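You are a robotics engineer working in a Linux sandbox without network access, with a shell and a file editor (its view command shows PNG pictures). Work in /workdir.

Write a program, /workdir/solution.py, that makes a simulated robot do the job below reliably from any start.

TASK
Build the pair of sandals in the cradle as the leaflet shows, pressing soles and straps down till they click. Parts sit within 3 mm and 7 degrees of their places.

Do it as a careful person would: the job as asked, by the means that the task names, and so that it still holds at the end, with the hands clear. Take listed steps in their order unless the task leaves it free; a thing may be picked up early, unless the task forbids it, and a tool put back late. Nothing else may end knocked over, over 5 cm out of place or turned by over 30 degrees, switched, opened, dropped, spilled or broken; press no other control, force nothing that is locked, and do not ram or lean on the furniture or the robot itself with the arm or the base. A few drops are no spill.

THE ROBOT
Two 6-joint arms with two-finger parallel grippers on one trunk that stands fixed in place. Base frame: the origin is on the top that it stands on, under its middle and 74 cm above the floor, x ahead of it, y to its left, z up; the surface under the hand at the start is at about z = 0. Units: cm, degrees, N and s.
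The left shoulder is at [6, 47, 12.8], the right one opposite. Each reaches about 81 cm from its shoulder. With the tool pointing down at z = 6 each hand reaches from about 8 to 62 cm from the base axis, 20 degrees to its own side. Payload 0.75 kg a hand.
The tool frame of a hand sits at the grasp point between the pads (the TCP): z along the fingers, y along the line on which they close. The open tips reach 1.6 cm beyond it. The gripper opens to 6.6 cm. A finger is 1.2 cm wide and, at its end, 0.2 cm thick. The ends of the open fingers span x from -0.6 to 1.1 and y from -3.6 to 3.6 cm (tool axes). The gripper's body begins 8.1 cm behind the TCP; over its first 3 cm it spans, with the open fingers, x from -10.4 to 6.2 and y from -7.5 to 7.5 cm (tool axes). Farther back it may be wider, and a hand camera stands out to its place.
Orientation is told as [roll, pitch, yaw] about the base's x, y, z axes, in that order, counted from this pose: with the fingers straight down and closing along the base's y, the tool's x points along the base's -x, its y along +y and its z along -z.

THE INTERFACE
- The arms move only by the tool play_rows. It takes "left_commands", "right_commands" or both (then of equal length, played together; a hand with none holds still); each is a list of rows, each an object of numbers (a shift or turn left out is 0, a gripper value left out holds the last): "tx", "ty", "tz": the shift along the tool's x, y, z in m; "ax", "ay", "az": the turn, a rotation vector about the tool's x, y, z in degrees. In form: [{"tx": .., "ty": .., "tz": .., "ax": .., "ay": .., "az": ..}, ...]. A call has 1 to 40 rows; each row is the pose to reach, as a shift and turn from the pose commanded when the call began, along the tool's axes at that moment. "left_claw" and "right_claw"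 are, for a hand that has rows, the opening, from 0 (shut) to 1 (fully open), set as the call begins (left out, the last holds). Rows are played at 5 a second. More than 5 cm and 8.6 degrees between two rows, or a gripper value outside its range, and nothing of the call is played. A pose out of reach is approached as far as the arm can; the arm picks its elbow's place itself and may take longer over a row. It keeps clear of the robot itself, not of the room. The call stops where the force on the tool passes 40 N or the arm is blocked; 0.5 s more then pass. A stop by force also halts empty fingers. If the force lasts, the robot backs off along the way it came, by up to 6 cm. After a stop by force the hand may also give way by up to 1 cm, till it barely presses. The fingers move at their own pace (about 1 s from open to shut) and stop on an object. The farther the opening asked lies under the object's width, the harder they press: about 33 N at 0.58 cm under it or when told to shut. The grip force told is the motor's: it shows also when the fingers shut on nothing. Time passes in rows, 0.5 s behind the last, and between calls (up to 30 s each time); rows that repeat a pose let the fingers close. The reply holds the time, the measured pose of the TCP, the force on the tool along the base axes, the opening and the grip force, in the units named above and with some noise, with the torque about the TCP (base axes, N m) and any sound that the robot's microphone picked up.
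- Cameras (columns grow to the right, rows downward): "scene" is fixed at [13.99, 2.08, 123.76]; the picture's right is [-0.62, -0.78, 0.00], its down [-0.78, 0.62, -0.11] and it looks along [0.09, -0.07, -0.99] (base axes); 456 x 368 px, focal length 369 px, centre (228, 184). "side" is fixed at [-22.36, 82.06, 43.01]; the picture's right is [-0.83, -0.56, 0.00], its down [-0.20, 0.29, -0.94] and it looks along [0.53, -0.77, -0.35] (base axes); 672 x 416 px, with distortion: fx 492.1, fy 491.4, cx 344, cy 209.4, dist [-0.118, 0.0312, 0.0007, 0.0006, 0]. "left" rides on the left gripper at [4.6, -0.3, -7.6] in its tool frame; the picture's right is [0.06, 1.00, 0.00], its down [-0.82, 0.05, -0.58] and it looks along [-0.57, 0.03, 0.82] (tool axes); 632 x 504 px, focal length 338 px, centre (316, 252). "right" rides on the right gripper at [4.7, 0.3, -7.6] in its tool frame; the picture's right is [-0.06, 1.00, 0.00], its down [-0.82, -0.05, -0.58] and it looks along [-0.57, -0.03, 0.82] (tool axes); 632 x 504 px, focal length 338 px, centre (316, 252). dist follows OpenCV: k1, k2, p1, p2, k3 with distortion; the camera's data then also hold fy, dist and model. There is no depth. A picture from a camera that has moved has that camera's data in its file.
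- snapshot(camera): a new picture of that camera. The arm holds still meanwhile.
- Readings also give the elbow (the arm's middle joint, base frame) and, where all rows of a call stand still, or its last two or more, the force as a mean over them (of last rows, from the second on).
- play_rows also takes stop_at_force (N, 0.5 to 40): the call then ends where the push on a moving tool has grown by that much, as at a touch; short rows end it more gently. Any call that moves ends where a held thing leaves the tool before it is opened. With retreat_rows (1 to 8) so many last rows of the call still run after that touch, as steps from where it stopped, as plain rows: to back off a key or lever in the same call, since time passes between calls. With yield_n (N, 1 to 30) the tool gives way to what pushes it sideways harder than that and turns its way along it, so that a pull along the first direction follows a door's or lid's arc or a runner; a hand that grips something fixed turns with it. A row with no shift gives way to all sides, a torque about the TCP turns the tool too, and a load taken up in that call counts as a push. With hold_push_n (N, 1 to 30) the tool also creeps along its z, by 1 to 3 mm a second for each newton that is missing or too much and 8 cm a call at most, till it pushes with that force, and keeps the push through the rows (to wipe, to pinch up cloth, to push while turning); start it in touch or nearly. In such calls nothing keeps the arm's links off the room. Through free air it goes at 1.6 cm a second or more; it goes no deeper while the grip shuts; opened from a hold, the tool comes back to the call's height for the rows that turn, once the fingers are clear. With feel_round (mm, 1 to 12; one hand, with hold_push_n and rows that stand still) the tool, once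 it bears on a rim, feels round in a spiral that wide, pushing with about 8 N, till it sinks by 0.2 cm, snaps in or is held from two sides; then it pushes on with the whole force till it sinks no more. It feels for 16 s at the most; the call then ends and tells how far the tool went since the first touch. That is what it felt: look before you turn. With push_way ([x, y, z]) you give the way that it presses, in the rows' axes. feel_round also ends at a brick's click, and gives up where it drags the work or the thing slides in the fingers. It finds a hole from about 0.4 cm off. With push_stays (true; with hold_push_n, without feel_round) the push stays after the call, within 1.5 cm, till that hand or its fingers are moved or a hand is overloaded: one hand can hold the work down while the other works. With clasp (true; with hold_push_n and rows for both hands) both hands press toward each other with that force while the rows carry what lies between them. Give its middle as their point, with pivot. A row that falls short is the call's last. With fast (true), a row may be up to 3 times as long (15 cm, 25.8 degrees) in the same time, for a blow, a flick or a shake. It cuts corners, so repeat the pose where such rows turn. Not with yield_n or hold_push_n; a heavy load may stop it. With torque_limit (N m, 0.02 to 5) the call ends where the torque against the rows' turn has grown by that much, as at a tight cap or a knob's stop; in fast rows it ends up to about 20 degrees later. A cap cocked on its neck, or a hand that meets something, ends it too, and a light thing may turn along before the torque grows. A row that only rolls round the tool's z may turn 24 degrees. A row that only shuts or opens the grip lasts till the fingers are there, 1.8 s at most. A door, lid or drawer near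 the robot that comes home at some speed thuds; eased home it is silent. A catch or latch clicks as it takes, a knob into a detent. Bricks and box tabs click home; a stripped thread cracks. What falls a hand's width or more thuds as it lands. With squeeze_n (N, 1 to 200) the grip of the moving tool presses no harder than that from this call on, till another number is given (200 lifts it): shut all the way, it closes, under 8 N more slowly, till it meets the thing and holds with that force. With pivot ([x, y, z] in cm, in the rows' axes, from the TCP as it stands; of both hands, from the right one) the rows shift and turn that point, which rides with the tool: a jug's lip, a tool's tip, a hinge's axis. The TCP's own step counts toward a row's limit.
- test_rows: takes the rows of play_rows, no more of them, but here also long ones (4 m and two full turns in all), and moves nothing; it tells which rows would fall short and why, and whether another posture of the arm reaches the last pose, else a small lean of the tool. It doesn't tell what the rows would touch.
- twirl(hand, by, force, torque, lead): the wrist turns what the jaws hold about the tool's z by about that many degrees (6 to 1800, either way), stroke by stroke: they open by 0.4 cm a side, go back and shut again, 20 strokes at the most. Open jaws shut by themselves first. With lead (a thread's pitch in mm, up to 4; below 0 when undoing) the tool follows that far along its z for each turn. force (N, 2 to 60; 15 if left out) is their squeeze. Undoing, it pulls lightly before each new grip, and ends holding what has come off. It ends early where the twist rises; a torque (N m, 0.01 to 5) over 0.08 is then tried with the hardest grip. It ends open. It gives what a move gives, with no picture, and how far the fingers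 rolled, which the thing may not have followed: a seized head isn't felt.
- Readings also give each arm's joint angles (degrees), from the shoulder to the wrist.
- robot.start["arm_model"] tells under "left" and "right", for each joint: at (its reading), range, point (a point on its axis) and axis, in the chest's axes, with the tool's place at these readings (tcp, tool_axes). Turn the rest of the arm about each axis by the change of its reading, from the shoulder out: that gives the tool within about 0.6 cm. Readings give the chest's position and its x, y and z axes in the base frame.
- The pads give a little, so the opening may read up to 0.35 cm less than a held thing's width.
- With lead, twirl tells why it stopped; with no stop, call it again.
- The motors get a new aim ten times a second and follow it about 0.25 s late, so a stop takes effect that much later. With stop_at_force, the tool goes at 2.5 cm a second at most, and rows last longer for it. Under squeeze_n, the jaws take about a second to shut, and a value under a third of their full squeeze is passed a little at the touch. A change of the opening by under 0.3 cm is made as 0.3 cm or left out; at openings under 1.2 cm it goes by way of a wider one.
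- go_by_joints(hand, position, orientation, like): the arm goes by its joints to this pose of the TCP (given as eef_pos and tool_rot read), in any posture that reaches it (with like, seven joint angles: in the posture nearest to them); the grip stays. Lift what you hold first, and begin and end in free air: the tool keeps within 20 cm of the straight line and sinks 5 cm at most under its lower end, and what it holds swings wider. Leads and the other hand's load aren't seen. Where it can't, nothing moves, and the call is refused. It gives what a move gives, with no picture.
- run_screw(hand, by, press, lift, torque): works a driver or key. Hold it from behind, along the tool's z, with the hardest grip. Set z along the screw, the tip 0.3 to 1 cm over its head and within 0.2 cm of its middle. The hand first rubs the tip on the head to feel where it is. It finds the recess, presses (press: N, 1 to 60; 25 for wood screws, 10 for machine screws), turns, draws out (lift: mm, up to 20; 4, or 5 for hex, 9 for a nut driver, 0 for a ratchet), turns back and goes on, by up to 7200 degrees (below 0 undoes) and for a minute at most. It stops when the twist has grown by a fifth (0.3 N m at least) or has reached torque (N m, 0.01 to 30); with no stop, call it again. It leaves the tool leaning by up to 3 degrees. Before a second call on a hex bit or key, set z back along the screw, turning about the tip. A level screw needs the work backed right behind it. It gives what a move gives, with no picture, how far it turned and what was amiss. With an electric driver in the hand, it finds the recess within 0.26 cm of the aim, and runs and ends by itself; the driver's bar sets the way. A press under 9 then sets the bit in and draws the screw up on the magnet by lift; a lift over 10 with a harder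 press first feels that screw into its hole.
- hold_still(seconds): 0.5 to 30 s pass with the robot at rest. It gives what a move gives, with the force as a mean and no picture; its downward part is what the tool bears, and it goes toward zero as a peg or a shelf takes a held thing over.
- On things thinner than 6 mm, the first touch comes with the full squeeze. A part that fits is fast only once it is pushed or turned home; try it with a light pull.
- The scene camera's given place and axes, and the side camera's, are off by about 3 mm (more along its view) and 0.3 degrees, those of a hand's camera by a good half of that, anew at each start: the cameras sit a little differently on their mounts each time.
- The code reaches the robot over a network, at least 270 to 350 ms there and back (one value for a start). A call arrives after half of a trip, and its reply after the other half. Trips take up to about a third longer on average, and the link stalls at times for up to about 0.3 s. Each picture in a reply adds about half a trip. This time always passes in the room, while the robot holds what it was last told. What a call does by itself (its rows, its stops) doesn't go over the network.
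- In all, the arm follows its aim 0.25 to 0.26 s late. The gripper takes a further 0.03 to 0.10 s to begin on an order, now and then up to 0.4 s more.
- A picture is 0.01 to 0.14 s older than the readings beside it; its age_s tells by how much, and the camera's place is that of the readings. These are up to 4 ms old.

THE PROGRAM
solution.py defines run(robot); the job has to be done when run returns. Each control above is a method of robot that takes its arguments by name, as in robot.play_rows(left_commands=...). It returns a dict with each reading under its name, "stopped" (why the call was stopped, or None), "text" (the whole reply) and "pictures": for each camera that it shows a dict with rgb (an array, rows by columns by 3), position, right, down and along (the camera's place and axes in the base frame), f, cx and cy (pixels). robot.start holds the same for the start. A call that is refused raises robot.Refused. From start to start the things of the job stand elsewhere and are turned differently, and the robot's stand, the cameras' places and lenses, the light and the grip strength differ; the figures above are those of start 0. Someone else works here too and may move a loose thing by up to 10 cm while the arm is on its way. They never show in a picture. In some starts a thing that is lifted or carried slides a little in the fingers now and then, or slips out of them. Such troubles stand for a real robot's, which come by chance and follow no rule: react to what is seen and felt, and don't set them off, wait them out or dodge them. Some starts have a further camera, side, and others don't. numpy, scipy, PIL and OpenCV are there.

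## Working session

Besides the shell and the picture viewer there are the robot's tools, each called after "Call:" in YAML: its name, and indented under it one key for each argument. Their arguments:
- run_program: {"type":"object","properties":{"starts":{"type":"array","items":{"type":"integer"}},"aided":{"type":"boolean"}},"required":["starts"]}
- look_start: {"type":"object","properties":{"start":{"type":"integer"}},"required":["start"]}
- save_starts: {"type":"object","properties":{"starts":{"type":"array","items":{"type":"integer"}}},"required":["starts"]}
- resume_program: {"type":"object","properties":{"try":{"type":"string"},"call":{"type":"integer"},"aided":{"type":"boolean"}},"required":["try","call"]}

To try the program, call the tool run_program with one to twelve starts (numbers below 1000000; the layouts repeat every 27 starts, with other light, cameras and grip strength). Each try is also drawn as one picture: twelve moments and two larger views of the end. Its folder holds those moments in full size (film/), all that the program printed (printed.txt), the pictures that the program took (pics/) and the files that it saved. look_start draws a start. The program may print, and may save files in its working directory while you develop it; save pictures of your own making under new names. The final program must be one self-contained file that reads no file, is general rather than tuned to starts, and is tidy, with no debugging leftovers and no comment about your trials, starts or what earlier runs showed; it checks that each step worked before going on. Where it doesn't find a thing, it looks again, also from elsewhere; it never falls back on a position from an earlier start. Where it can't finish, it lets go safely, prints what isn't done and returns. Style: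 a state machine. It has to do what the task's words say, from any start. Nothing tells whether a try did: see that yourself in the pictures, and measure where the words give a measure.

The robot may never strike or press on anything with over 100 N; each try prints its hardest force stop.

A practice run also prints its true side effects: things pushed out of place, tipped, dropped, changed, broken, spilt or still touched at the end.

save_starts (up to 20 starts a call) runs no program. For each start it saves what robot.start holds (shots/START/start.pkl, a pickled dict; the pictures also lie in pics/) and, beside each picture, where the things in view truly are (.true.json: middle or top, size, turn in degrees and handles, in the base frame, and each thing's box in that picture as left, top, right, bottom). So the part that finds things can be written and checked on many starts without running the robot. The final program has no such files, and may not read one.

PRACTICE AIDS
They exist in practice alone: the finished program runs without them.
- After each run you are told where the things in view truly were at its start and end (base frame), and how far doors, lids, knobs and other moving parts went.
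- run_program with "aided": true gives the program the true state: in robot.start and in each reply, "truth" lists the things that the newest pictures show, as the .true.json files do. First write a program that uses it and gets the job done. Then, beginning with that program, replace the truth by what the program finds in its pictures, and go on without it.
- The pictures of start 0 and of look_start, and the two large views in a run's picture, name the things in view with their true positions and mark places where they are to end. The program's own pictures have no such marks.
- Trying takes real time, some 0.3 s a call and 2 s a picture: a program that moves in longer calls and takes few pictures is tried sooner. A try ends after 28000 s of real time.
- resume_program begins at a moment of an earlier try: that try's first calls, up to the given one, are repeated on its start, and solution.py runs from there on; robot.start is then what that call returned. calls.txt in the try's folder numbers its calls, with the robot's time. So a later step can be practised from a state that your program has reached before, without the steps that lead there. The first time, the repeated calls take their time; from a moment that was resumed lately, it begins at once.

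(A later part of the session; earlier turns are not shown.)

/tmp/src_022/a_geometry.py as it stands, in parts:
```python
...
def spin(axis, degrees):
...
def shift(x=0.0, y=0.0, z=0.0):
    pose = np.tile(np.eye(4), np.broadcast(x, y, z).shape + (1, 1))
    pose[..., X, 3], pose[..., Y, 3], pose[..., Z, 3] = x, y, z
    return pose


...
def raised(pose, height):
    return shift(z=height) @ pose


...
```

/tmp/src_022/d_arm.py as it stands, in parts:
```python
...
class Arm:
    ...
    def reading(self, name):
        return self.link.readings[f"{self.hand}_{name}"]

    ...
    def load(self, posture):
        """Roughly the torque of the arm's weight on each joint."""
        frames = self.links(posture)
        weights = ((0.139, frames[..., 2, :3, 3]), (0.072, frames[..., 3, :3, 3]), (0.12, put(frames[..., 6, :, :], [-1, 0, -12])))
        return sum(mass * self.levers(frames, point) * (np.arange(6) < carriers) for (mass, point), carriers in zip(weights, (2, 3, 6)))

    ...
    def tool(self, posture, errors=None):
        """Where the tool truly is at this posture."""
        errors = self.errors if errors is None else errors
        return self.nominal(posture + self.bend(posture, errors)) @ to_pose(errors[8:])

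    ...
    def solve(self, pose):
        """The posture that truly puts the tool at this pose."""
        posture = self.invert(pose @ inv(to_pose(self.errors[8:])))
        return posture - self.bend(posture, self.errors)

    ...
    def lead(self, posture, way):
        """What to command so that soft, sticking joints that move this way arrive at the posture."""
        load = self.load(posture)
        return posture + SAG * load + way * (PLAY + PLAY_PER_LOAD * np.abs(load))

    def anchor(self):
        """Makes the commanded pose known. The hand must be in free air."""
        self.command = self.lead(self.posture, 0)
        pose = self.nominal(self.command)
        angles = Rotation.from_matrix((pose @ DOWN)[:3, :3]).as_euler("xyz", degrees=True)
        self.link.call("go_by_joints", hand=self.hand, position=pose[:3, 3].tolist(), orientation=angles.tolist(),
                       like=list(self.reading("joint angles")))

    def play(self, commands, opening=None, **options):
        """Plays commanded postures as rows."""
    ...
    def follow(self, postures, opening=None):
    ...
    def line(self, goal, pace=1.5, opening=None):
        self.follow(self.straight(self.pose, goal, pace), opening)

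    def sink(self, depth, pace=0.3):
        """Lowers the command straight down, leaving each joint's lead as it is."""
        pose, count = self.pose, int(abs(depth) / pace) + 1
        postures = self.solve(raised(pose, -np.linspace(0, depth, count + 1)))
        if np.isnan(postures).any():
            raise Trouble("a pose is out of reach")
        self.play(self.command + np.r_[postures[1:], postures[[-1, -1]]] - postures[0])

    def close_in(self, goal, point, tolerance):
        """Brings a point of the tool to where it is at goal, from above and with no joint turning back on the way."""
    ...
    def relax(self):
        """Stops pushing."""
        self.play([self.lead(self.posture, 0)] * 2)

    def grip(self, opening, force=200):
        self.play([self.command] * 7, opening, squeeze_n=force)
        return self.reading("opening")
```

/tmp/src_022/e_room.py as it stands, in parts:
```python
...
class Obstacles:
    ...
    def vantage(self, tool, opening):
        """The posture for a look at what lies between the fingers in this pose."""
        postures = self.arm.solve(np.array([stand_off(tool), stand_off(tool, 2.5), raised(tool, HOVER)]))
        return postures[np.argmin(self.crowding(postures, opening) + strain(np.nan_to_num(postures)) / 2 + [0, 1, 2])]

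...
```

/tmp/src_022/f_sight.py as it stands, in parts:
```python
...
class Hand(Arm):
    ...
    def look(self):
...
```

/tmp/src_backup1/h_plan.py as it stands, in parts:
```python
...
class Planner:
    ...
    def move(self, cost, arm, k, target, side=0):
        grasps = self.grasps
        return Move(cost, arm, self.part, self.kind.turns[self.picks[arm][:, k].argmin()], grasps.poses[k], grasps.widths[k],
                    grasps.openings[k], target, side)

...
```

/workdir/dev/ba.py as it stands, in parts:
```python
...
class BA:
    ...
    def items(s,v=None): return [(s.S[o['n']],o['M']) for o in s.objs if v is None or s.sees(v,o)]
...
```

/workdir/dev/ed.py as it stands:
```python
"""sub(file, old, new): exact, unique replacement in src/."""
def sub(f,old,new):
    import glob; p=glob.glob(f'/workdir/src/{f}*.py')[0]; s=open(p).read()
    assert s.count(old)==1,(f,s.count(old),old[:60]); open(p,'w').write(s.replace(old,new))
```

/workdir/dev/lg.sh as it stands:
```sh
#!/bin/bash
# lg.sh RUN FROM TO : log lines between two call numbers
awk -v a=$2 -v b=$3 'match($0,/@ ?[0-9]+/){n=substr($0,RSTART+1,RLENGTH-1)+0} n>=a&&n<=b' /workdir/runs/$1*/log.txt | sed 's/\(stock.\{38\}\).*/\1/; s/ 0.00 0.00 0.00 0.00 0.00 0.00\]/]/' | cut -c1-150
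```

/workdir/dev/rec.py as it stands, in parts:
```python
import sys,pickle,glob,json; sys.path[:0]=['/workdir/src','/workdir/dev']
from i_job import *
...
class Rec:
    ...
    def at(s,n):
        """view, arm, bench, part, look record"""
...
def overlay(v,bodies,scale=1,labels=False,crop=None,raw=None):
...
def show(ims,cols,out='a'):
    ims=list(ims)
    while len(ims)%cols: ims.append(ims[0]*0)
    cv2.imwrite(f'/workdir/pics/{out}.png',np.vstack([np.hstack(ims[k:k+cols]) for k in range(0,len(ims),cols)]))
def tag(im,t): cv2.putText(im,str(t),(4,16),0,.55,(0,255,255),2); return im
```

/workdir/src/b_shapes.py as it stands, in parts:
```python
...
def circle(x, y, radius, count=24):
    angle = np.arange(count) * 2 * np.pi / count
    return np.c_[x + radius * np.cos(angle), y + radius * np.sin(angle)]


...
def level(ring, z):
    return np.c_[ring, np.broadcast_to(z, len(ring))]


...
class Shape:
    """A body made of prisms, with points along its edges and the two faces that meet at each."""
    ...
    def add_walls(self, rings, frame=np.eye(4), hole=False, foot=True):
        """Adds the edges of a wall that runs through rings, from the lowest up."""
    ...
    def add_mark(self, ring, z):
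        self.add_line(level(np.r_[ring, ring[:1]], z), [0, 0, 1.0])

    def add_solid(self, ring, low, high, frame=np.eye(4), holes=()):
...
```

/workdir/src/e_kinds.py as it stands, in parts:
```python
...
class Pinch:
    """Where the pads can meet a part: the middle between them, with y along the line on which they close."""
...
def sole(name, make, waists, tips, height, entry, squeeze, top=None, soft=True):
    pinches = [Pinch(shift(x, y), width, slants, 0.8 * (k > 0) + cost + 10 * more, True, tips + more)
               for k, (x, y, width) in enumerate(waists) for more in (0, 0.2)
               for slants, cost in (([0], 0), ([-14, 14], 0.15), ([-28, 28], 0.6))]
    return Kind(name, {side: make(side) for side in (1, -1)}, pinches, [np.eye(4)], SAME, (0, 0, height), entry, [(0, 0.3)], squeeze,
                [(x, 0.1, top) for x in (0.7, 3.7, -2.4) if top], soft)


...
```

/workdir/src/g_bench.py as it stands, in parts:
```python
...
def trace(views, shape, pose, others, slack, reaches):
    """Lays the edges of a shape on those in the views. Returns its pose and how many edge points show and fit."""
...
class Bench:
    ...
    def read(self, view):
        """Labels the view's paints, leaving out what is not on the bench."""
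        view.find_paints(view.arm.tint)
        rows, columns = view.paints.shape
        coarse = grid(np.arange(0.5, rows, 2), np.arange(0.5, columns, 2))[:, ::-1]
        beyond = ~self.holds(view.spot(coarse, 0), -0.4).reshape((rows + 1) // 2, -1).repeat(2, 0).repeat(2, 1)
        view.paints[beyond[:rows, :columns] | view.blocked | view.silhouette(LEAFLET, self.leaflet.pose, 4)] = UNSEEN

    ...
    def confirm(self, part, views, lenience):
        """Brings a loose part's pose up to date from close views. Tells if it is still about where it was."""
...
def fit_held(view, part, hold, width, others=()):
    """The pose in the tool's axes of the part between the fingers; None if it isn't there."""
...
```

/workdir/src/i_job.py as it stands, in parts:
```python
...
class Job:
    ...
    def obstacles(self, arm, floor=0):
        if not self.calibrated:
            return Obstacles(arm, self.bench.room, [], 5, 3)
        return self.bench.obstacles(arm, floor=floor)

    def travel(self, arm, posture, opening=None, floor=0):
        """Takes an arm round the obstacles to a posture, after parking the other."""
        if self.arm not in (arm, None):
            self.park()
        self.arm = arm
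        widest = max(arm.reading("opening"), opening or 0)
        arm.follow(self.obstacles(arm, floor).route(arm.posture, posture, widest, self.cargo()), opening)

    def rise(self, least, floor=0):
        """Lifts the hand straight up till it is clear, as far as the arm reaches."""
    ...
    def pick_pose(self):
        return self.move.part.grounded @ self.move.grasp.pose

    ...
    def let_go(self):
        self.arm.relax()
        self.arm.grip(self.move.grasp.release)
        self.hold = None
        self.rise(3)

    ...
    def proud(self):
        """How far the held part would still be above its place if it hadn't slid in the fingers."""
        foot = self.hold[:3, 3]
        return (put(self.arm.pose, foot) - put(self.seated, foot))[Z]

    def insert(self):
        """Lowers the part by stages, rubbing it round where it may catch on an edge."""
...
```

```bash
cd /workdir; cat > /tmp/c.py <<'E'
import sys; sys.path.insert(0,'/workdir/dev')
from rec import *
ims=[]
for run,nn in(('022_start4',(461,472,522,540,151)),('022_start1',(592,))):
  R=Rec(run)
  for n in nn:
    v,a,B,part,L=R.at(n)
    if L['hold'] is None:
        B.read(v); B.confirm(part,[v],0.2); pose=part.pose
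    else: pose=a.tool(v.posture)@fit_held(v,part,L['hold'],L['grasp']['width'])
    sc=3 if 'cush' in part.kind.name else .8
    ims.append(tag(overlay(v,[(part.shape,pose)],sc,crop=(put(pose,part.shape.middle),200)),n))
show(ims,3)
E
python3 /tmp/c.py; dev/lg.sh 022_start4 458 540 | cut -c1-130
```

```text
DONE cork midsole -1 @ 458
  approach @458 594s
MOVE heel cushion -1 at [53 -40 1] c2.0 right w2.3+1.8 b0 q [9 31 83 -5 68 11] > [63 21 95 -5 65 149] 
    confirm 461 True moved [0.04 0.08 -0.38] 4.8 [60 38] truth d=[0.71 0.84 -0.07] yaw 145.0 tilt 0
  take @461 599s
    close_in 3 [-0.00 -0.01 0.10] rot [-0.3 -0.3 0.2]
    confirm 465 True moved [0.05 -0.00 0.00] 3.2 [130  89] truth d=[0.76 0.84 -0.07] yaw 145.0 tilt 0
    sink 466 1.74 went [0.10 -0.08 -1.69] F [1.1, -0.3, 2.6] 
  weigh_up @468 607s
    held 469 [0.08 0.01 0.11 -0.00 0.80 -0.00] [46 37] sq 0.000 op 2.17 truth d=[0.84 0.80 -0.36] yaw 145.0 tilt 1
  aim @471 614s
    held 472 [0.01 -0.02 -0.06 0.00 -0.96 0.01] [44 33] sq 0.000 op 2.17 truth d=[0.38 0.60 -0.53] yaw 65.0 tilt 0
    register 472 [-0.03 0.12 0.03 -0.44 -0.10 -0.07 -0.02 -0.00 0.06 0.00 0.00 0.00] [373 326]
    close_in 3 [-0.01 -0.00 -0.05] rot [0.0 -0.0 -0.2]
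    held 476 [-0.02 -0.01 -0.00 -0.00 -0.00 0.01] [44 37] sq 0.000 op 2.17 truth d=[0.45 0.50 -0.47] yaw 65.0 tilt 0
    register 476 [-0.03 0.16 0.02 -0.21 -0.09 -0.12 -0.01 -0.08 -0.01 0.00 0.00 0.00] [332 248]
    close_in 6 [0.02 0.00 0.07] rot [0.2 0.1 0.0]
    held 483 [-0.01 -0.01 0.01 0.00 -0.00 0.01] [43 39] sq -0.000 op 2.17 truth d=[0.37 0.50 -0.54] yaw 65.0 tilt 1
    register 483 [-0.01 0.03 0.05 -0.33 -0.10 -0.05 -0.03 0.08 -0.10 0.00 0.00 0.00] [326 249]
    close_in 9 [-0.02 0.02 -0.08] rot [0.2 0.1 -0.2]
    held 493 [0.00 0.00 0.00 0.00 -0.00 -0.01] [43 38] sq 0.000 op 2.17 truth d=[0.44 0.57 -0.47] yaw 64.0 tilt 1
    register 493 [-0.03 0.15 0.01 -0.21 -0.11 -0.11 -0.02 -0.07 -0.03 0.00 0.00 0.00] [332 256]
    close_in 15 [-0.16 0.06 -0.07] rot [-0.2 -0.0 0.0]
    held 509 [-0.01 -0.01 0.01 0.00 -0.00 0.01] [43 40] sq -0.000 op 2.17 truth d=[0.40 0.47 -0.49] yaw 65.0 tilt 0
    register 509 [-0.03 0.17 0.01 -0.19 -0.10 -0.14 -0.02 -0.08 -0.04 0.00 0.00 0.00] [338 257]
    close_in 6 [0.01 -0.03 -0.07] rot [-0.1 0.3 -0.1]
  insert @515 665s
    sink 516 0.70 went [0.08 -0.02 -0.52] F [0.8, 0.8, 1.6] proud 0.63
    sink 517 0.40 went [0.05 0.04 -0.20] F [0.0, 0.8, 6.9] proud 0.43
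    rub 518 went [-0.03 0.15 -0.03] F [3.4, 6.5, 1.7] proud 0.40 op 2.17
  inspect @521 676s
    register 522 [-0.03 0.17 -0.02 -0.26 -0.11 -0.08 -0.01 -0.07 0.05 0.00 0.00 0.00] [409 348]
TROUBLE 522 inspect the heel cushion doesn't show in its place
  recover @522 676s
  search @526 679s
    confirm 537 False moved [0.00 0.00 0.00] 0.0 [126  89] truth d=[0.47 11.73 -0.33] yaw 58.0 tilt 33
    confirm 537 True moved [-0.16 0.21 0.00] 0.1 [114  86] truth d=[0.44 0.74 -0.33] yaw 58.0 tilt 33
    in_place True [0.16 0.22 0.02] [-0.16 0.21 0.10 0.00 -0.00 -0.05] [114  86]
    stock 4 views: 12 loose 4 built; heel cushi
    in_place True [0.16 0.22 0.02] [-0.16 0.21 0.10 0.00 -0.00 -0.05] [114  86]
  press @537 693s
DONE heel cushion -1 @ 537
  approach @537 693s
MOVE heel cushion 1 at [42 28 1] c2.3 left w2.3+1.8 b0 q [-29 21 102 0 58 -86] > [-66 31 79 0 70 -90] 
    confirm 540 False moved [0.00 0.00 0.00] 0.0 [60 31] truth d=[-0.00 0.60 0.02] yaw -40.0 tilt 0
TROUBLE 540 approach the heel cushion isn't where it was
  recover @540 697s
```

View /workdir/pics/a.png

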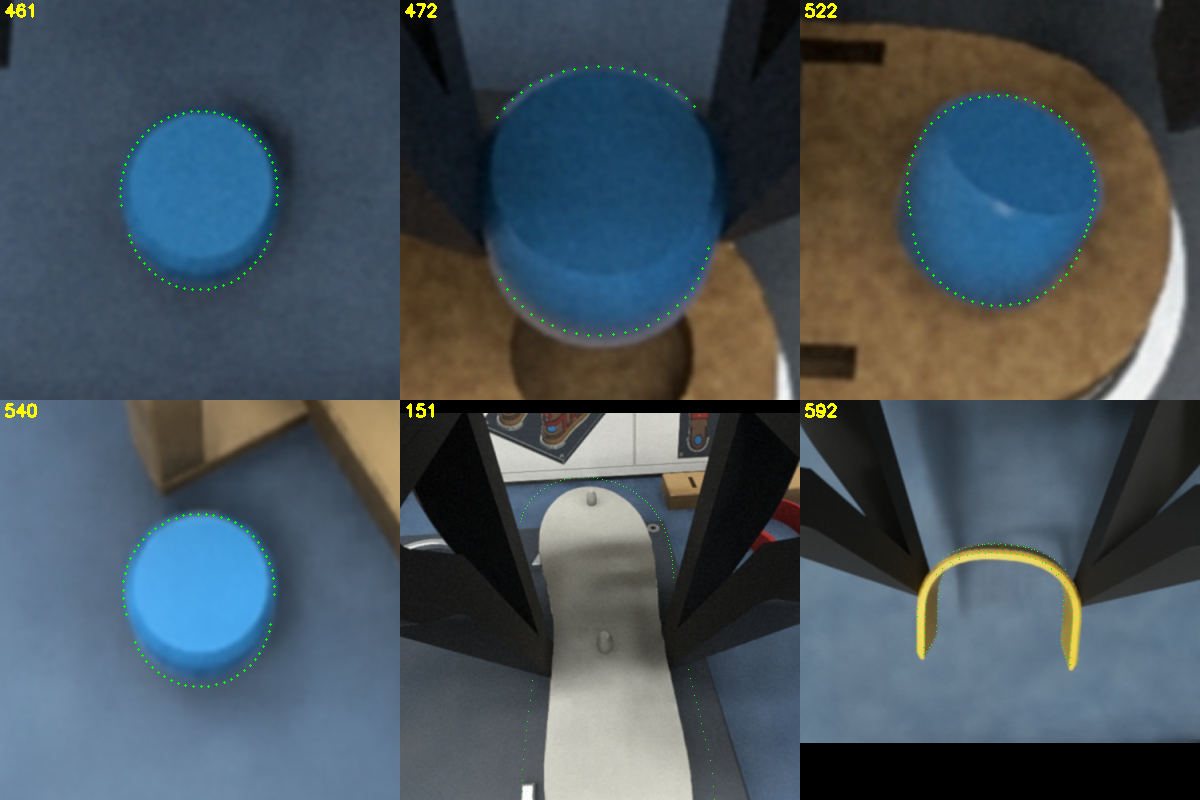

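```bash
cd /workdir; python3 - <<'E'
import sys; sys.path.insert(0,'/workdir/dev')
from rec import *
R=Rec('022_start4'); last=None
for n,L in R.looks.items():
    s=[(t['centre'],t['tilt']) for t in L['truth'] or [] if 'cushion' in t['name'] and abs(t['centre'][1]+8.5)<2 and abs(t['centre'][0]-26)<3]
    if n>510 and s and s!=last: print(n,L['state'],s); last=s
for run in('022_start4','022_start1'):
  R=Rec(run); ns=list(R.looks); out=[]
  for i,n in enumerate(ns[:-1]):
    L=R.looks[n]
    if L['state']=='approach': first=n
    if L['state']=='take' and R.looks[ns[i+1]]['state']=='weigh_up':
        v0,a,B,part,_=R.at(first); v,_,_,_,_=R.at(n); B.read(v0); B.read(v); part.pose=L['part'][2]
        part.kind.distinct=np.r_[1,1,1,part.kind.distinct[3:]]; ok=B.confirm(part,[v0,v],.2)
        def dz(L,m): return (m-min((t['centre'] for t in L['truth'] if t['name'].endswith(part.kind.name)),key=lambda c:norm(c-m)))[2]
        v2,a2,_,p2,L2=R.at(ns[i+1]); h=fit_held(v2,p2,L2['hold'],L2['grasp']['width'])
        if h is not None: out.append((part.kind.name[:6],round(dz(L,part.middle),2),round(dz(L2,put(a2.tool(v2.posture)@h,part.shape.middle)),2)))
  print(' '.join(f'{k}:{a:.2f}/{b:.2f}' for k,a,b in out))
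E
```

```text
522 inspect [([25.8, -8.7, 3.8], 33)]
711 aim [([25.8, -8.7, 3.8], 31)]
727 aim [([25.8, -8.7, 3.7], 20)]
749 inspect [([26.0, -8.6, 3.4], 0)]
1478 approach [([25.9, -8.6, 3.4], 0)]
1565 approach [([25.9, -8.5, 3.4], 0)]
1680 approach [([25.9, -8.6, 3.7], 1)]
outsol:0.12/0.09 outsol:0.09/0.21 outsol:0.05/-0.05 outsol:0.09/-0.04 cork m:0.03/0.00 cork m:0.29/0.23 heel c:-0.06/-0.18 heel c:-0.07/-0.23 footbe:-0.13/-0.06 footbe:0.13/0.22 toe st:0.27/0.32 toe st:0.10/0.11 toe st:-0.08/-0.13 middle:-0.07/0.07 middle:-0.07/-0.06 middle:0.03/0.06 middle:0.05/0.10 ankle :-0.09/-0.07 ankle :0.14/0.11 ankle :0.17/0.22 ankle :0.06/0.00 heel s:0.28/0.33 heel s:0.07/0.11 heel s:-0.04/-0.03
outsol:0.06/0.10 outsol:-0.02/-0.09 cork m:-0.03/-0.04 cork m:0.04/0.08 heel c:0.07/0.10 heel c:0.06/0.02 footbe:-0.12/-0.03 ankle :0.18/0.10 footbe:0.02/0.12 toe st:0.14/0.12 toe st:0.11/0.12 toe st:0.09/0.14 toe st:0.03/-0.15 middle:0.10/0.09 middle:0.26/0.29 middle:0.23/0.24 middle:0.09/0.13 middle:0.10/0.09 middle:0.02/-0.01 ankle :0.26/0.28 ankle :0.14/0.12 heel s:0.14/0.19 heel s:0.01/0.01 heel s:0.14/0.21
```

```bash
cd /workdir; cat > /tmp/c.py <<'E'
import sys; sys.path.insert(0,'/workdir/dev')
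from rec import *
ims=[]
for run in('022_start4','022_start1'):
  R=Rec(run); ns=list(R.looks)
  for i,n in enumerate(ns[:-2]):
    L=R.looks[n]
    if L['part'] and L['part'][0]==2 and (L['state']=='take' and R.looks[ns[i+1]]['state']=='weigh_up' or L['state']=='aim' and R.looks[ns[i-1]]['state']=='weigh_up'):
        v,a,B,part,L=R.at(n); pose=part.pose if L['hold'] is None else a.tool(v.posture)@L['hold']
        raw=255*(v.image/255)**.7
        ims.append(tag(overlay(v,[],3.3,crop=(put(pose,part.shape.middle),165),raw=raw),n))
show(ims,4)
E
python3 /tmp/c.py
```

```text
(no output)
```

View /workdir/pics/a.png

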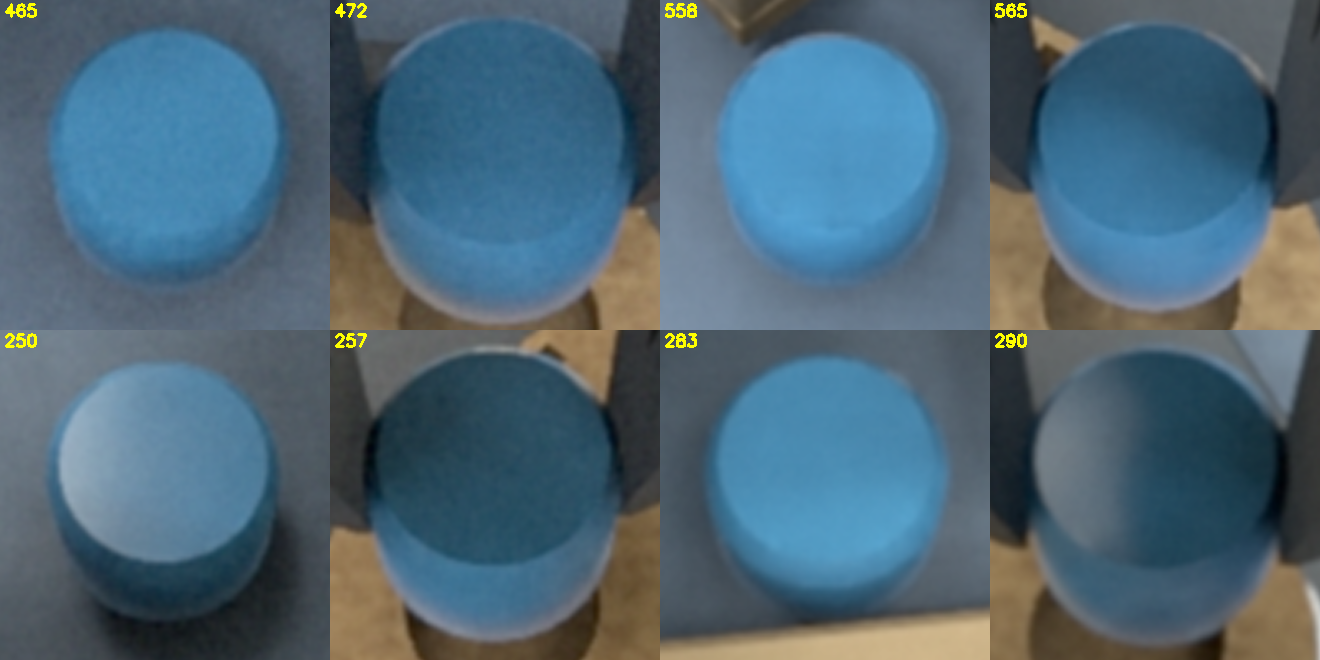

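```bash
cd /workdir; ls runs | tail -12; cat > /tmp/c.py <<'E'
import sys; sys.path.insert(0,'/workdir/dev')
from rec import *
import g_bench
K=KINDS[2]; K.distinct=(1,1,1,.02,.02,1)
def mk(prof,rt,sil=True):
    s=Shape(BLUE); prof=[*prof,*[(r,1.57-z) for r,z in prof[::-1]]]
    if sil: s.add_walls([level(circle(0,0,r,60),z) for r,z in prof])
    if rt: s.add_mark(circle(0,0,rt,60),1.57)
    s.add_solid(circle(0,0,1.0),.05,1.52); return s
cases=[]
for run in('022_start4','022_start1','021_start0','021_start1','021_start2','021_start3','021_start5'):
  try: R=Rec(run)
  except Exception: continue
  ns=list(R.looks)
  for i,n in enumerate(ns[:-2]):
    L=R.looks[n]
    if L['state']=='approach': first=n
    if L['part'] and L['part'][0]==2 and L['state']=='take' and R.looks[ns[i+1]]['state']=='weigh_up' and R.looks[ns[i+2]]['state']=='aim':
        cases.append([R.at(k) for k in(first,n,ns[i+1],ns[i+2])])
def d(L,m): return (m-min((t['centre'] for t in L['truth'] if 'cushion' in t['name']),key=lambda c:norm(c-m)))
print(len(cases),[t['size'] for t in cases[0][0][4]['truth'] if 'cushion' in t['name']])
for name,sh in dict(old=mk([(1.05,0),(1.167,.14)],0),disc=mk([(1.05,0)],1.03,False),both=mk([(1.03,0),(1.167,.14)],1.03),barrel=mk([(1.03,0),(1.11,.12),(1.167,.4)],1.03),barrel2=mk([(1.0,0),(1.09,.12),(1.15,.35),(1.167,.6)],1.0)).items():
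    print(name); out=[]
    for c in cases:
        p=c[1][3].pose
        pose,cnt=trace([c[0][0],c[1][0]],sh,p,[],(.4,.4,.4,.01,.01,1),(8,5,3,2)); row=[d(c[1][4],put(pose,sh.middle))[2],cnt[1]/cnt[0]]
        pose,cnt=trace([c[1][0]],sh,p,[],(.6,.6,.6,.01,.01,1),(8,5,3,2)); row+=[d(c[1][4],put(pose,sh.middle))[2]]
        for v,a,B,part,L in c[2:]:
            pose,cnt=trace([v],sh,a.tool(v.posture)@L['hold'],[],(.6,.6,.6,.01,.01,1),(10,8,5,3,2)); row+=[d(L,put(pose,sh.middle))[2],cnt[1]/cnt[0]]
        out.append(row)
    print(np.array(out))
E
python3 /tmp/c.py
```

```text
018_start15
018_start16
018_start23
018_start5
018_start8
019_start1
020_start1
020_start4
021_start1
021_start4
022_start1
022_start4
8 [[2.3, 2.3, 1.6], [2.3, 2.3, 1.6]]
old
[[-0.18  0.64 -0.11 -0.44  0.73 -0.35  0.91]
 [-0.16  0.68 -0.12 -0.23  1.   -0.24  1.  ]
 [ 0.11  0.82  0.04  0.1   0.91 -0.31  1.  ]
 [-0.04  0.71  0.03  0.03  1.   -0.32  0.96]
 [ 0.1   0.84  0.15  0.16  0.91 -0.17  0.93]
 [-0.05  0.71  0.01  0.08  0.96 -0.28  0.98]
 [-0.49  0.62 -0.83 -0.71  0.9   0.33  0.89]
 [-0.15  0.67 -0.05 -0.22  0.82 -0.1   0.95]]
disc
[[ 0.27  0.86  0.32  0.14  0.93 -0.23  0.86]
 [ 0.16  0.78  0.52 -0.09  0.86 -0.14  0.98]
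 [ 0.24  0.96  0.24  0.    1.   -0.27  0.86]
 [ 0.26  0.91  0.25  0.18  0.84 -0.21  0.84]
 [ 0.28  0.93  0.33  0.36  0.93  0.09  0.93]
 [ 0.24  0.92  0.22  0.25  0.74 -0.04  0.76]
 [ 0.06  0.46  0.75  0.66  0.9   0.95  0.92]
 [ 0.13  0.85  0.43 -0.02  0.69  0.14  0.81]]
both
[[ 0.24  0.62  0.29  0.12  0.89 -0.21  0.92]
 [ 0.02  0.68 -0.02 -0.11  0.84 -0.08  0.94]
 [ 0.18  0.88  0.16  0.05  0.95 -0.17  0.78]
 [ 0.15  0.68  0.19  0.03  0.85 -0.21  0.83]
 [ 0.11  0.82  0.14  0.11  0.97 -0.18  0.94]
 [ 0.2   0.63  0.19  0.11  0.79 -0.16  0.76]
 [-0.23  0.48 -0.69 -0.48  0.6   0.36  0.68]
 [ 0.    0.68 -0.    0.02  0.86 -0.1   0.87]]
barrel
[[ 0.24  0.84  0.33  0.15  0.84 -0.24  0.78]
 [ 0.14  0.77  0.22 -0.04  0.7  -0.15  0.85]
 [ 0.29  0.88  0.28 -0.02  0.92 -0.28  0.85]
 [ 0.25  0.82  0.23  0.23  0.8  -0.16  0.75]
 [ 0.3   0.87  0.34  0.36  0.79  0.1   0.87]
 [ 0.22  0.83  0.21  0.29  0.73  0.    0.8 ]
 [-0.05  0.58 -0.25 -0.27  0.66  0.94  0.72]
 [ 0.12  0.84  0.27  0.23  0.79  0.21  0.81]]
barrel2
[[ 0.42  0.81  0.58  0.38  0.85  0.03  0.86]
 [ 0.31  0.73  0.38  0.14  0.78  0.11  0.84]
 [ 0.51  0.89  0.56  0.26  0.87 -0.04  0.83]
 [ 0.46  0.74  0.49  0.43  0.88  0.05  0.84]
 [ 0.48  0.86  0.59  0.35  0.88  0.06  0.9 ]
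 [ 0.44  0.79  0.47  0.48  0.8   0.18  0.8 ]
 [-0.04  0.58 -0.15  0.6   0.59  0.58  0.66]
 [ 0.33  0.77  0.41  0.44  0.88  0.17  0.84]]
```

```bash
cd /workdir; python3 - <<'E'
import pickle,collections
for run in('022_start4','022_start1','021_start1','021_start4'):
    d=pickle.load(open(f'/workdir/runs/{run}/rec.pkl','rb'))['rec']; c=collections.Counter()
    for e in d:
        for h in('left','right'):
            if h+'_commands' in e['k'] and e['r'][h+'_opening']<.6: c[(e['r'][h+'_opening'])]+=1
    print(run,sorted(c.items()))
E
grep -h "inspect" -A2 runs/02[012]*/log.txt | grep in_place | cut -c1-110
```

```text
    in_place True [0.12 0.05 0.22] [-0.11 -0.01 0.06 1.05 0.94 0.17] [96 84]
    in_place True [0.11 0.04 0.05] [-0.10 -0.03 0.11 -0.72 -0.13 0.07] [132 124]
    in_place True [0.06 0.03 0.06] [0.06 0.03 0.17 -0.07 -0.03 -0.03] [256 256]
    in_place True [0.10 0.07 0.10] [0.08 -0.02 0.20 -0.14 0.10 -0.31] [260 260]
    in_place False [0.53 0.16 0.94] [-0.35 0.12 0.95 -1.08 -6.07 -0.49] [80 50]
    in_place True [0.14 0.08 0.11] [-0.10 0.08 0.18 2.18 -1.56 0.33] [75 55]
    in_place False [0.43 0.12 0.83] [-0.35 0.12 0.89 1.37 -2.94 0.19] [80 53]
    in_place True [0.10 0.05 0.05] [-0.09 0.05 0.10 0.20 -0.19 0.01] [127 121]
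    in_place True [0.02 0.05 0.11] [-0.02 -0.04 0.08 -0.94 0.16 0.10] [92 86]
    in_place True [0.12 0.11 0.14] [0.07 -0.01 0.22 -0.13 0.29 0.64] [282 279]
    in_place True [0.01 0.07 0.11] [0.01 -0.06 0.19 -0.32 -0.21 0.02] [170 168]
    in_place False [0.50 0.08 0.84] [-0.38 0.07 0.88 0.75 -3.80 0.55] [80 58]
    in_place True [0.01 0.00 0.13] [0.01 0.00 -0.01 0.07 -0.04 -0.02] [74 70]
    in_place True [0.12 0.06 0.07] [-0.11 0.05 0.09 0.40 -0.24 -0.11] [134 128]
    in_place True [0.12 0.05 0.07] [-0.11 -0.03 0.11 -0.64 -0.23 0.09] [133 126]
    in_place True [0.08 0.20 0.04] [0.05 0.13 0.11 -0.19 -0.20 -0.41] [256 255]
    in_place True [0.03 0.08 0.15] [-0.02 0.07 0.21 -0.13 -0.41 0.05] [175 175]
    in_place True [0.00 0.02 0.12] [0.00 -0.02 0.00 -0.00 -0.00 -0.00] [35 35]
    in_place True [0.01 0.07 0.12] [-0.01 0.07 0.00 0.00 0.00 0.00] [39 39]
    in_place True [0.05 0.05 0.03] [-0.03 0.00 0.13 0.11 0.14 -0.36] [259 229]
    in_place True [0.02 0.03 0.03] [-0.01 0.00 0.12 -0.05 0.21 -0.23] [278 265]
    in_place False [0.09 0.16 0.43] [0.07 0.12 0.31 1.39 -1.32 0.24] [132 132]
    in_place False [0.03 0.09 0.39] [0.03 0.09 0.29 1.41 -1.19 0.03] [131 130]
    in_place True [0.08 0.09 0.05] [-0.08 0.07 0.11 0.57 -0.10 -0.11] [132 127]
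    in_place True [0.02 0.03 0.11] [-0.02 0.01 0.08 -0.81 0.32 -0.01] [90 82]
    in_place True [0.09 0.28 0.12] [0.03 0.12 0.20 -0.15 0.25 -1.01] [278 278]
    in_place True [0.02 0.07 0.13] [0.02 -0.06 0.21 -0.30 -0.21 0.12] [174 174]
    in_place True [0.05 0.04 0.12] [-0.05 0.04 -0.00 -0.00 -0.00 0.02] [39 39]
    in_place True [0.05 0.06 0.08] [-0.04 -0.02 0.13 -0.26 0.45 -0.26] [281 265]
    in_place True [0.13 0.04 0.06] [0.12 -0.00 0.12 0.01 0.36 0.24] [259 237]Traceback (most recent call last):
  File "<stdin>", line 3, in <module>
ModuleNotFoundError: No module named 'c_vision'
```

```bash
cd /workdir; PYTHONPATH=src python3 - <<'E'
import pickle,collections
for run in('022_start4','022_start1','021_start1','021_start4'):
    d=pickle.load(open(f'/workdir/runs/{run}/rec.pkl','rb'))['rec']; c=collections.Counter()
    for e in d:
        for h in('left','right'):
            if h+'_commands' in e['k'] and e['r'][h+'_opening']<.6: c[(e['r'][h+'_opening'])]+=1
    print(run,sorted(c.items()))
E
```

```text
Traceback (most recent call last):
  File "<stdin>", line 3, in <module>
  File "/workdir/src/c_vision.py", line 1, in <module>
    from b_shapes import *
  File "/workdir/src/b_shapes.py", line 1, in <module>
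    from a_geometry import *
  File "/workdir/src/a_geometry.py", line 9, in <module>
    import cv2
ModuleNotFoundError: No module named 'cv2'
```

```bash
cd /workdir; python3 - <<'E'
import sys; sys.path.insert(0,'src')
import pickle,collections
for run in('022_start4','022_start1','021_start1','021_start4'):
    d=pickle.load(open(f'/workdir/runs/{run}/rec.pkl','rb'))['rec']; c=collections.Counter()
    for e in d:
        for h in('left','right'):
            if h+'_commands' in e['k'] and e['r'][h+'_opening']<.6: c[(e['r'][h+'_opening'])]+=1
    print(run,sorted(c.items()))
E
```

```text
022_start4 [(0.0, 53), (0.27, 9)]
022_start1 [(0.0, 43), (0.23, 11), (0.25, 3), (0.3, 2), (0.31, 6), (0.36, 9)]
021_start1 [(0.0, 25)]
021_start4 [(0.0, 29)]
```

```bash
cd /workdir; cat > /tmp/e.py <<'E'
import sys; sys.path.insert(0,'/workdir/dev')
from ed import sub
sub('b_','''    shape.add_walls([level(circle(0, 0, r, 60), z) for r, z in ((1.05, 0), (1.167, 0.14), (1.167, 1.43), (1.05, 1.57))])
    shape.add_solid(circle(0, 0, 1.11), 0.05, 1.52)
''','''    profile = [(1.035, 0), (1.11, 0.12), (1.167, 0.4), (1.167, CUSHION - 0.4), (1.11, CUSHION - 0.12), (1.035, CUSHION)]
    shape.add_walls([level(circle(0, 0, radius, 48), z) for radius, z in profile])
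    shape.add_mark(circle(0, 0, 1.035, 48), CUSHION)
    shape.add_solid(circle(0, 0, 1.08), 0.04, CUSHION - 0.04)
''')
sub('b_','PLATE, OUTSOLE, MIDSOLE, FOOTBED = 1.17, 0.88, 1.4, 0.7','PLATE, OUTSOLE, MIDSOLE, FOOTBED, CUSHION = 1.17, 0.88, 1.4, 0.7, 1.62')
sub('e_k','''    pinches = [Pinch(np.eye(4), 2.33, [slant], slant / 50, True, 1.0) for slant in (0, 15, 30, 48)]
    pinches.append(Pinch(shift(z=0.78) @ spin(X, 90), 1.57, [0], 2))''','''    pinches = [Pinch(np.eye(4), 2.33, [slant], slant / 50, True, 0.95) for slant in (0, 15, 30, 48)]
    pinches.append(Pinch(shift(z=CUSHION / 2) @ spin(X, 90), CUSHION, [0], 2))''')
sub('e_k','''np.r_[turns, turns @ shift(z=1.57) @ DOWN], (*POCKET, SOLE_TOP - 0.87), 0.87, [(0.45, 0.45), (0.05, 0.2)], 15, [],
                distinct=(1, 1, 0.1, 0.02, 0.02, 1))''','''np.r_[turns, turns @ shift(z=CUSHION) @ DOWN], (*POCKET, SOLE_TOP - 0.87), 0.87, [0.55, 0.1], 0.4, 15,
                [(0, 0, CUSHION)], distinct=(1, 1, 0.25, 0.2, 0.2, 1))''')
sub('e_k','''    stages: list  # the heights above its place at which it may catch, each with the radius to rub it round
''','''    stages: list  # the heights above its place at which to feel whether it has caught on an edge
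    rub: float  # the radius to rub it round till it finds its way in
''')
sub('e_k','''    @cache
    def grasps(self, side):''','''    @property
    def clicks(self):
        return self.paint not in (WHITE, BLUE)

    @cache
    def grasps(self, side):''')
sub('e_k','''def sole(name, make, waists, tips, height, entry, squeeze, top=None, soft=True):''','''def sole(name, make, waists, tips, place, entry, squeeze, top=None, soft=True):''')
sub('e_k','SAME, (0, 0, height), entry, [(0, 0.3)], squeeze,','SAME, place, entry, [0], 0.3, squeeze,')
sub('e_k','''0.96 + FOOTBED,
                [(1.25, 0.25), (0.55, 0.25), (0.05, 0)], 20, presses)''','''0.96 + FOOTBED,
                [1.25, 0.55, 0.05], 0.25, 20, presses)''')
sub('e_k','''[sole("outsole", make_outsole, WAISTS, 0.18, 0, 0.5, 12),
         sole("cork midsole", make_midsole, WAISTS, 0.35, OUTSOLE, 0.75, 25, MIDSOLE, soft=False),''','''[sole("outsole", make_outsole, WAISTS, 0.18, (0, 0, 0), 0.5, 12),
         sole("cork midsole", make_midsole, WAISTS, 0.35, (0, 0, OUTSOLE), 0.75, 25, MIDSOLE, soft=False),''')
sub('e_k','NOTCHES, 0.15, SOLE_TOP, 0.7','NOTCHES, 0.15, (0, 0, SOLE_TOP), 0.7')
sub('e_k','''    skews: tuple = (0,)  # of the tool against that line; the part turns by as much when the pads close
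''','''    skews: tuple = (0,)  # of the tool against that line; the part turns by as much when the pads close
    backhand: float = 0  # what it costs more with the hand rolled half round
''')
sub('e_k','''                rows += [(pose, pinch.width, min(pinch.width + room, 6.6), pinch.cost + cost + abs(skew) / 10, pinch.final, skew)
                         for room, cost in ((1.8, 0), (0.8, 1.2))]''','''                cost = pinch.cost + abs(skew) / 10 + pinch.backhand * roll / 180
                rows += [(pose, pinch.width, min(pinch.width + room, 6.6), cost + more, pinch.final, skew)
                         for room, more in ((1.8, 0), (0.8, 1.2))]''')
sub('e_k','''    pinches = [Pinch(shift(x, 0, height), width, slants, cost + more, True) for x, cost''','''    pinches = [Pinch(shift(x, 0, height), width, slants, cost + more, True, backhand=1.1) for x, cost''')
sub('g_','np.multiply((0.4, 0.4, 0.15, 0.1, 0.1, 6), part.kind.distinct)','(0.4, 0.4, 0.15, 0.1, 0.1, 6)')
sub('g_','np.multiply((0.4, 0.4, 0.3, 5, 5, 6), part.kind.distinct)','(0.4, 0.4, 0.3, 5, 5, 6)')
sub('g_','[sideways, sideways, 0.33]','[sideways, sideways, 0.3]')
# arm
sub('d_','''        self.command = None

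''','''        self.command, self.adrift = None, False  # after a stop, the command is known only roughly

''')
sub('d_','''        self.command = self.lead(self.posture, 0)
        pose''','''        self.command, self.adrift = self.lead(self.posture, 0), False
        pose''')
sub('d_','''            self.command = self.posture if stopped else batch[-1]
            if stopped:
                raise''','''            self.command = batch[-1]
            if stopped:
                self.command, self.adrift = self.posture, True
                raise''')
sub('d_','''        for attempt in range(5):
            self.follow([end''','''        for attempt in range(4):
            self.follow([end''')
sub('d_','tolerance + 0.015 * attempt','tolerance + 0.025 * attempt')
sub('d_','''    def rub(self, centre, radius):
        """Goes twice round a pose, spiralling out and in again."""
        along = np.arange(1, 19) / 18
        radii, angles = radius * np.interp(along, [0, 0.3, 0.8, 1], [0.3, 1, 1, 0]), np.pi + 4 * np.pi * along
        self.follow(self.solve(shift(radii * np.cos(angles), radii * np.sin(angles)) @ centre))
''','''    def rub(self, centre, radius, top, bottom):
        """Circles down from one height over a pose to another, spiralling out and in again."""
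        along = np.linspace(0, 1, 18)
        radii, angles = radius * np.interp(along, [0, 0.25, 0.7, 0.95], [0.4, 1, 1, 0]), np.pi * (1 + 5.6 * along)
        heights = np.interp(along, [0, 0.85], [top, bottom])
        self.follow(self.solve(shift(radii * np.cos(angles), radii * np.sin(angles), heights) @ centre))
''')
sub('d_','''        """Stops pushing."""
        self.play([self.lead(self.posture, 0)] * 2)''','''        """Stops pushing, without drawing up."""
        posture, pose = self.posture, self.pose
        if not self.adrift:
            way = np.nan_to_num(np.sign(self.solve(raised(pose, -0.1)) - posture))
            self.play([self.lead(posture, 0.5 * way)] * 2)''')
# job
sub('i_','''            arm.line(poses[costs[reached].argmin()], 0.8)
''','''            arm.line(poses[costs[reached].argmin()], 0.8)
        if arm.adrift:
            arm.anchor()
''')
sub('i_','''            self.rise(2)
            arm.anchor()
''','''            self.rise(2)
''')
sub('i_','''        return self.move.part.grounded @ self.move.grasp.pose
''','''        """The tool's pose for taking the part, whose height is trusted once two views tell it."""
        part = self.move.part
        return (part.pose if len(self.views) > 1 else part.grounded) @ self.move.grasp.pose
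''')
sub('i_','''        self.travel(arm, self.obstacles(arm).vantage(self.pick_pose(), opening), opening)
        self.views = []
''','''        self.views = []
        self.travel(arm, self.obstacles(arm).vantage(self.pick_pose(), opening), opening)
''')
sub('i_','arm.close_in(raised(self.pick_pose(), POISE), PAD, 0.1)','arm.close_in(raised(self.pick_pose(), POISE), PAD, 0.08 + 0.1 * room)')
sub('i_','return 0.6 * width - 0.5 < self.arm','return max(0.6 * width - 0.5, 0.1) < self.arm')
sub('i_','''        if hold is None and self.arm.reading("opening") < 0.6:''','''        if self.arm.reading("opening") <= 0.1:''')
sub('i_','''        self.arm.relax()
        self.arm.grip(self.move.grasp.release)''','''        self.arm.grip(self.move.grasp.release)''')
sub('i_','''        self.bench.loose.append(move.part)
        self.let_go()''','''        self.bench.loose.append(move.part)
        arm.relax()
        self.let_go()''')
sub('i_','''            if attempt and norm(miss[:, :2], axis=1).max() < 0.06 + 0.02 * attempt + 0.06 * kind.handed:
                break
            arm.close_in(raised(self.seated, kind.entry + 0.35), feet.mean(0), 0.04)''','''            if attempt and norm(miss[:, :2] * [0.7, 1], axis=1).max() < 0.09 + 0.03 * attempt + 0.1 * kind.handed:
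                break
            arm.close_in(raised(self.seated, kind.entry + 0.35), feet.mean(0), 0.08 + 0.04 * kind.handed)''')
sub('i_','for attempt in range(5):\n            view = arm.look()','for attempt in range(4):\n            view = arm.look()')
sub('i_','''        """Lowers the part by stages, rubbing it round where it may catch on an edge."""
        kind, height = self.move.part.kind, self.proud()
        for lower, radius in kind.stages:
            self.arm.sink(height - lower)
            height = lower
            if kind.handed or self.proud() > height + 0.2 and radius:
                self.arm.rub(raised(self.seated, height - 0.1), radius)
            if self.proud() > height + 0.5 and not self.clicked:''','''        """Lowers the part by stages, rubbing it round where it catches on an edge, as a sole always may."""
        kind, height = self.move.part.kind, self.proud()
        for lower in kind.stages:
            if kind.handed:
                self.arm.rub(self.seated, kind.rub, kind.entry, lower - 0.1)
            else:
                self.arm.sink(height - lower)
            if self.proud() > max(lower + 0.2, 0.35):
                self.arm.rub(self.seated, kind.rub, self.proud(), max(self.proud() - 0.45, lower - 0.1))
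            height = lower
            if self.proud() > lower + 0.5 and not self.clicked:''')
E
python3 /tmp/e.py; grep -n "def press\b\|def press(" -A22 src/i_job.py | head -5
```

```text
359:    def press(self):
360-        """Presses a part that lies in its place with the shut fingertips till it clicks."""
361-        kind, side = self.move.part.kind, self.move.side
362-        for firmly, (x, y, z) in itertools.product((False, True), kind.presses):
363-            if self.clicked:
```

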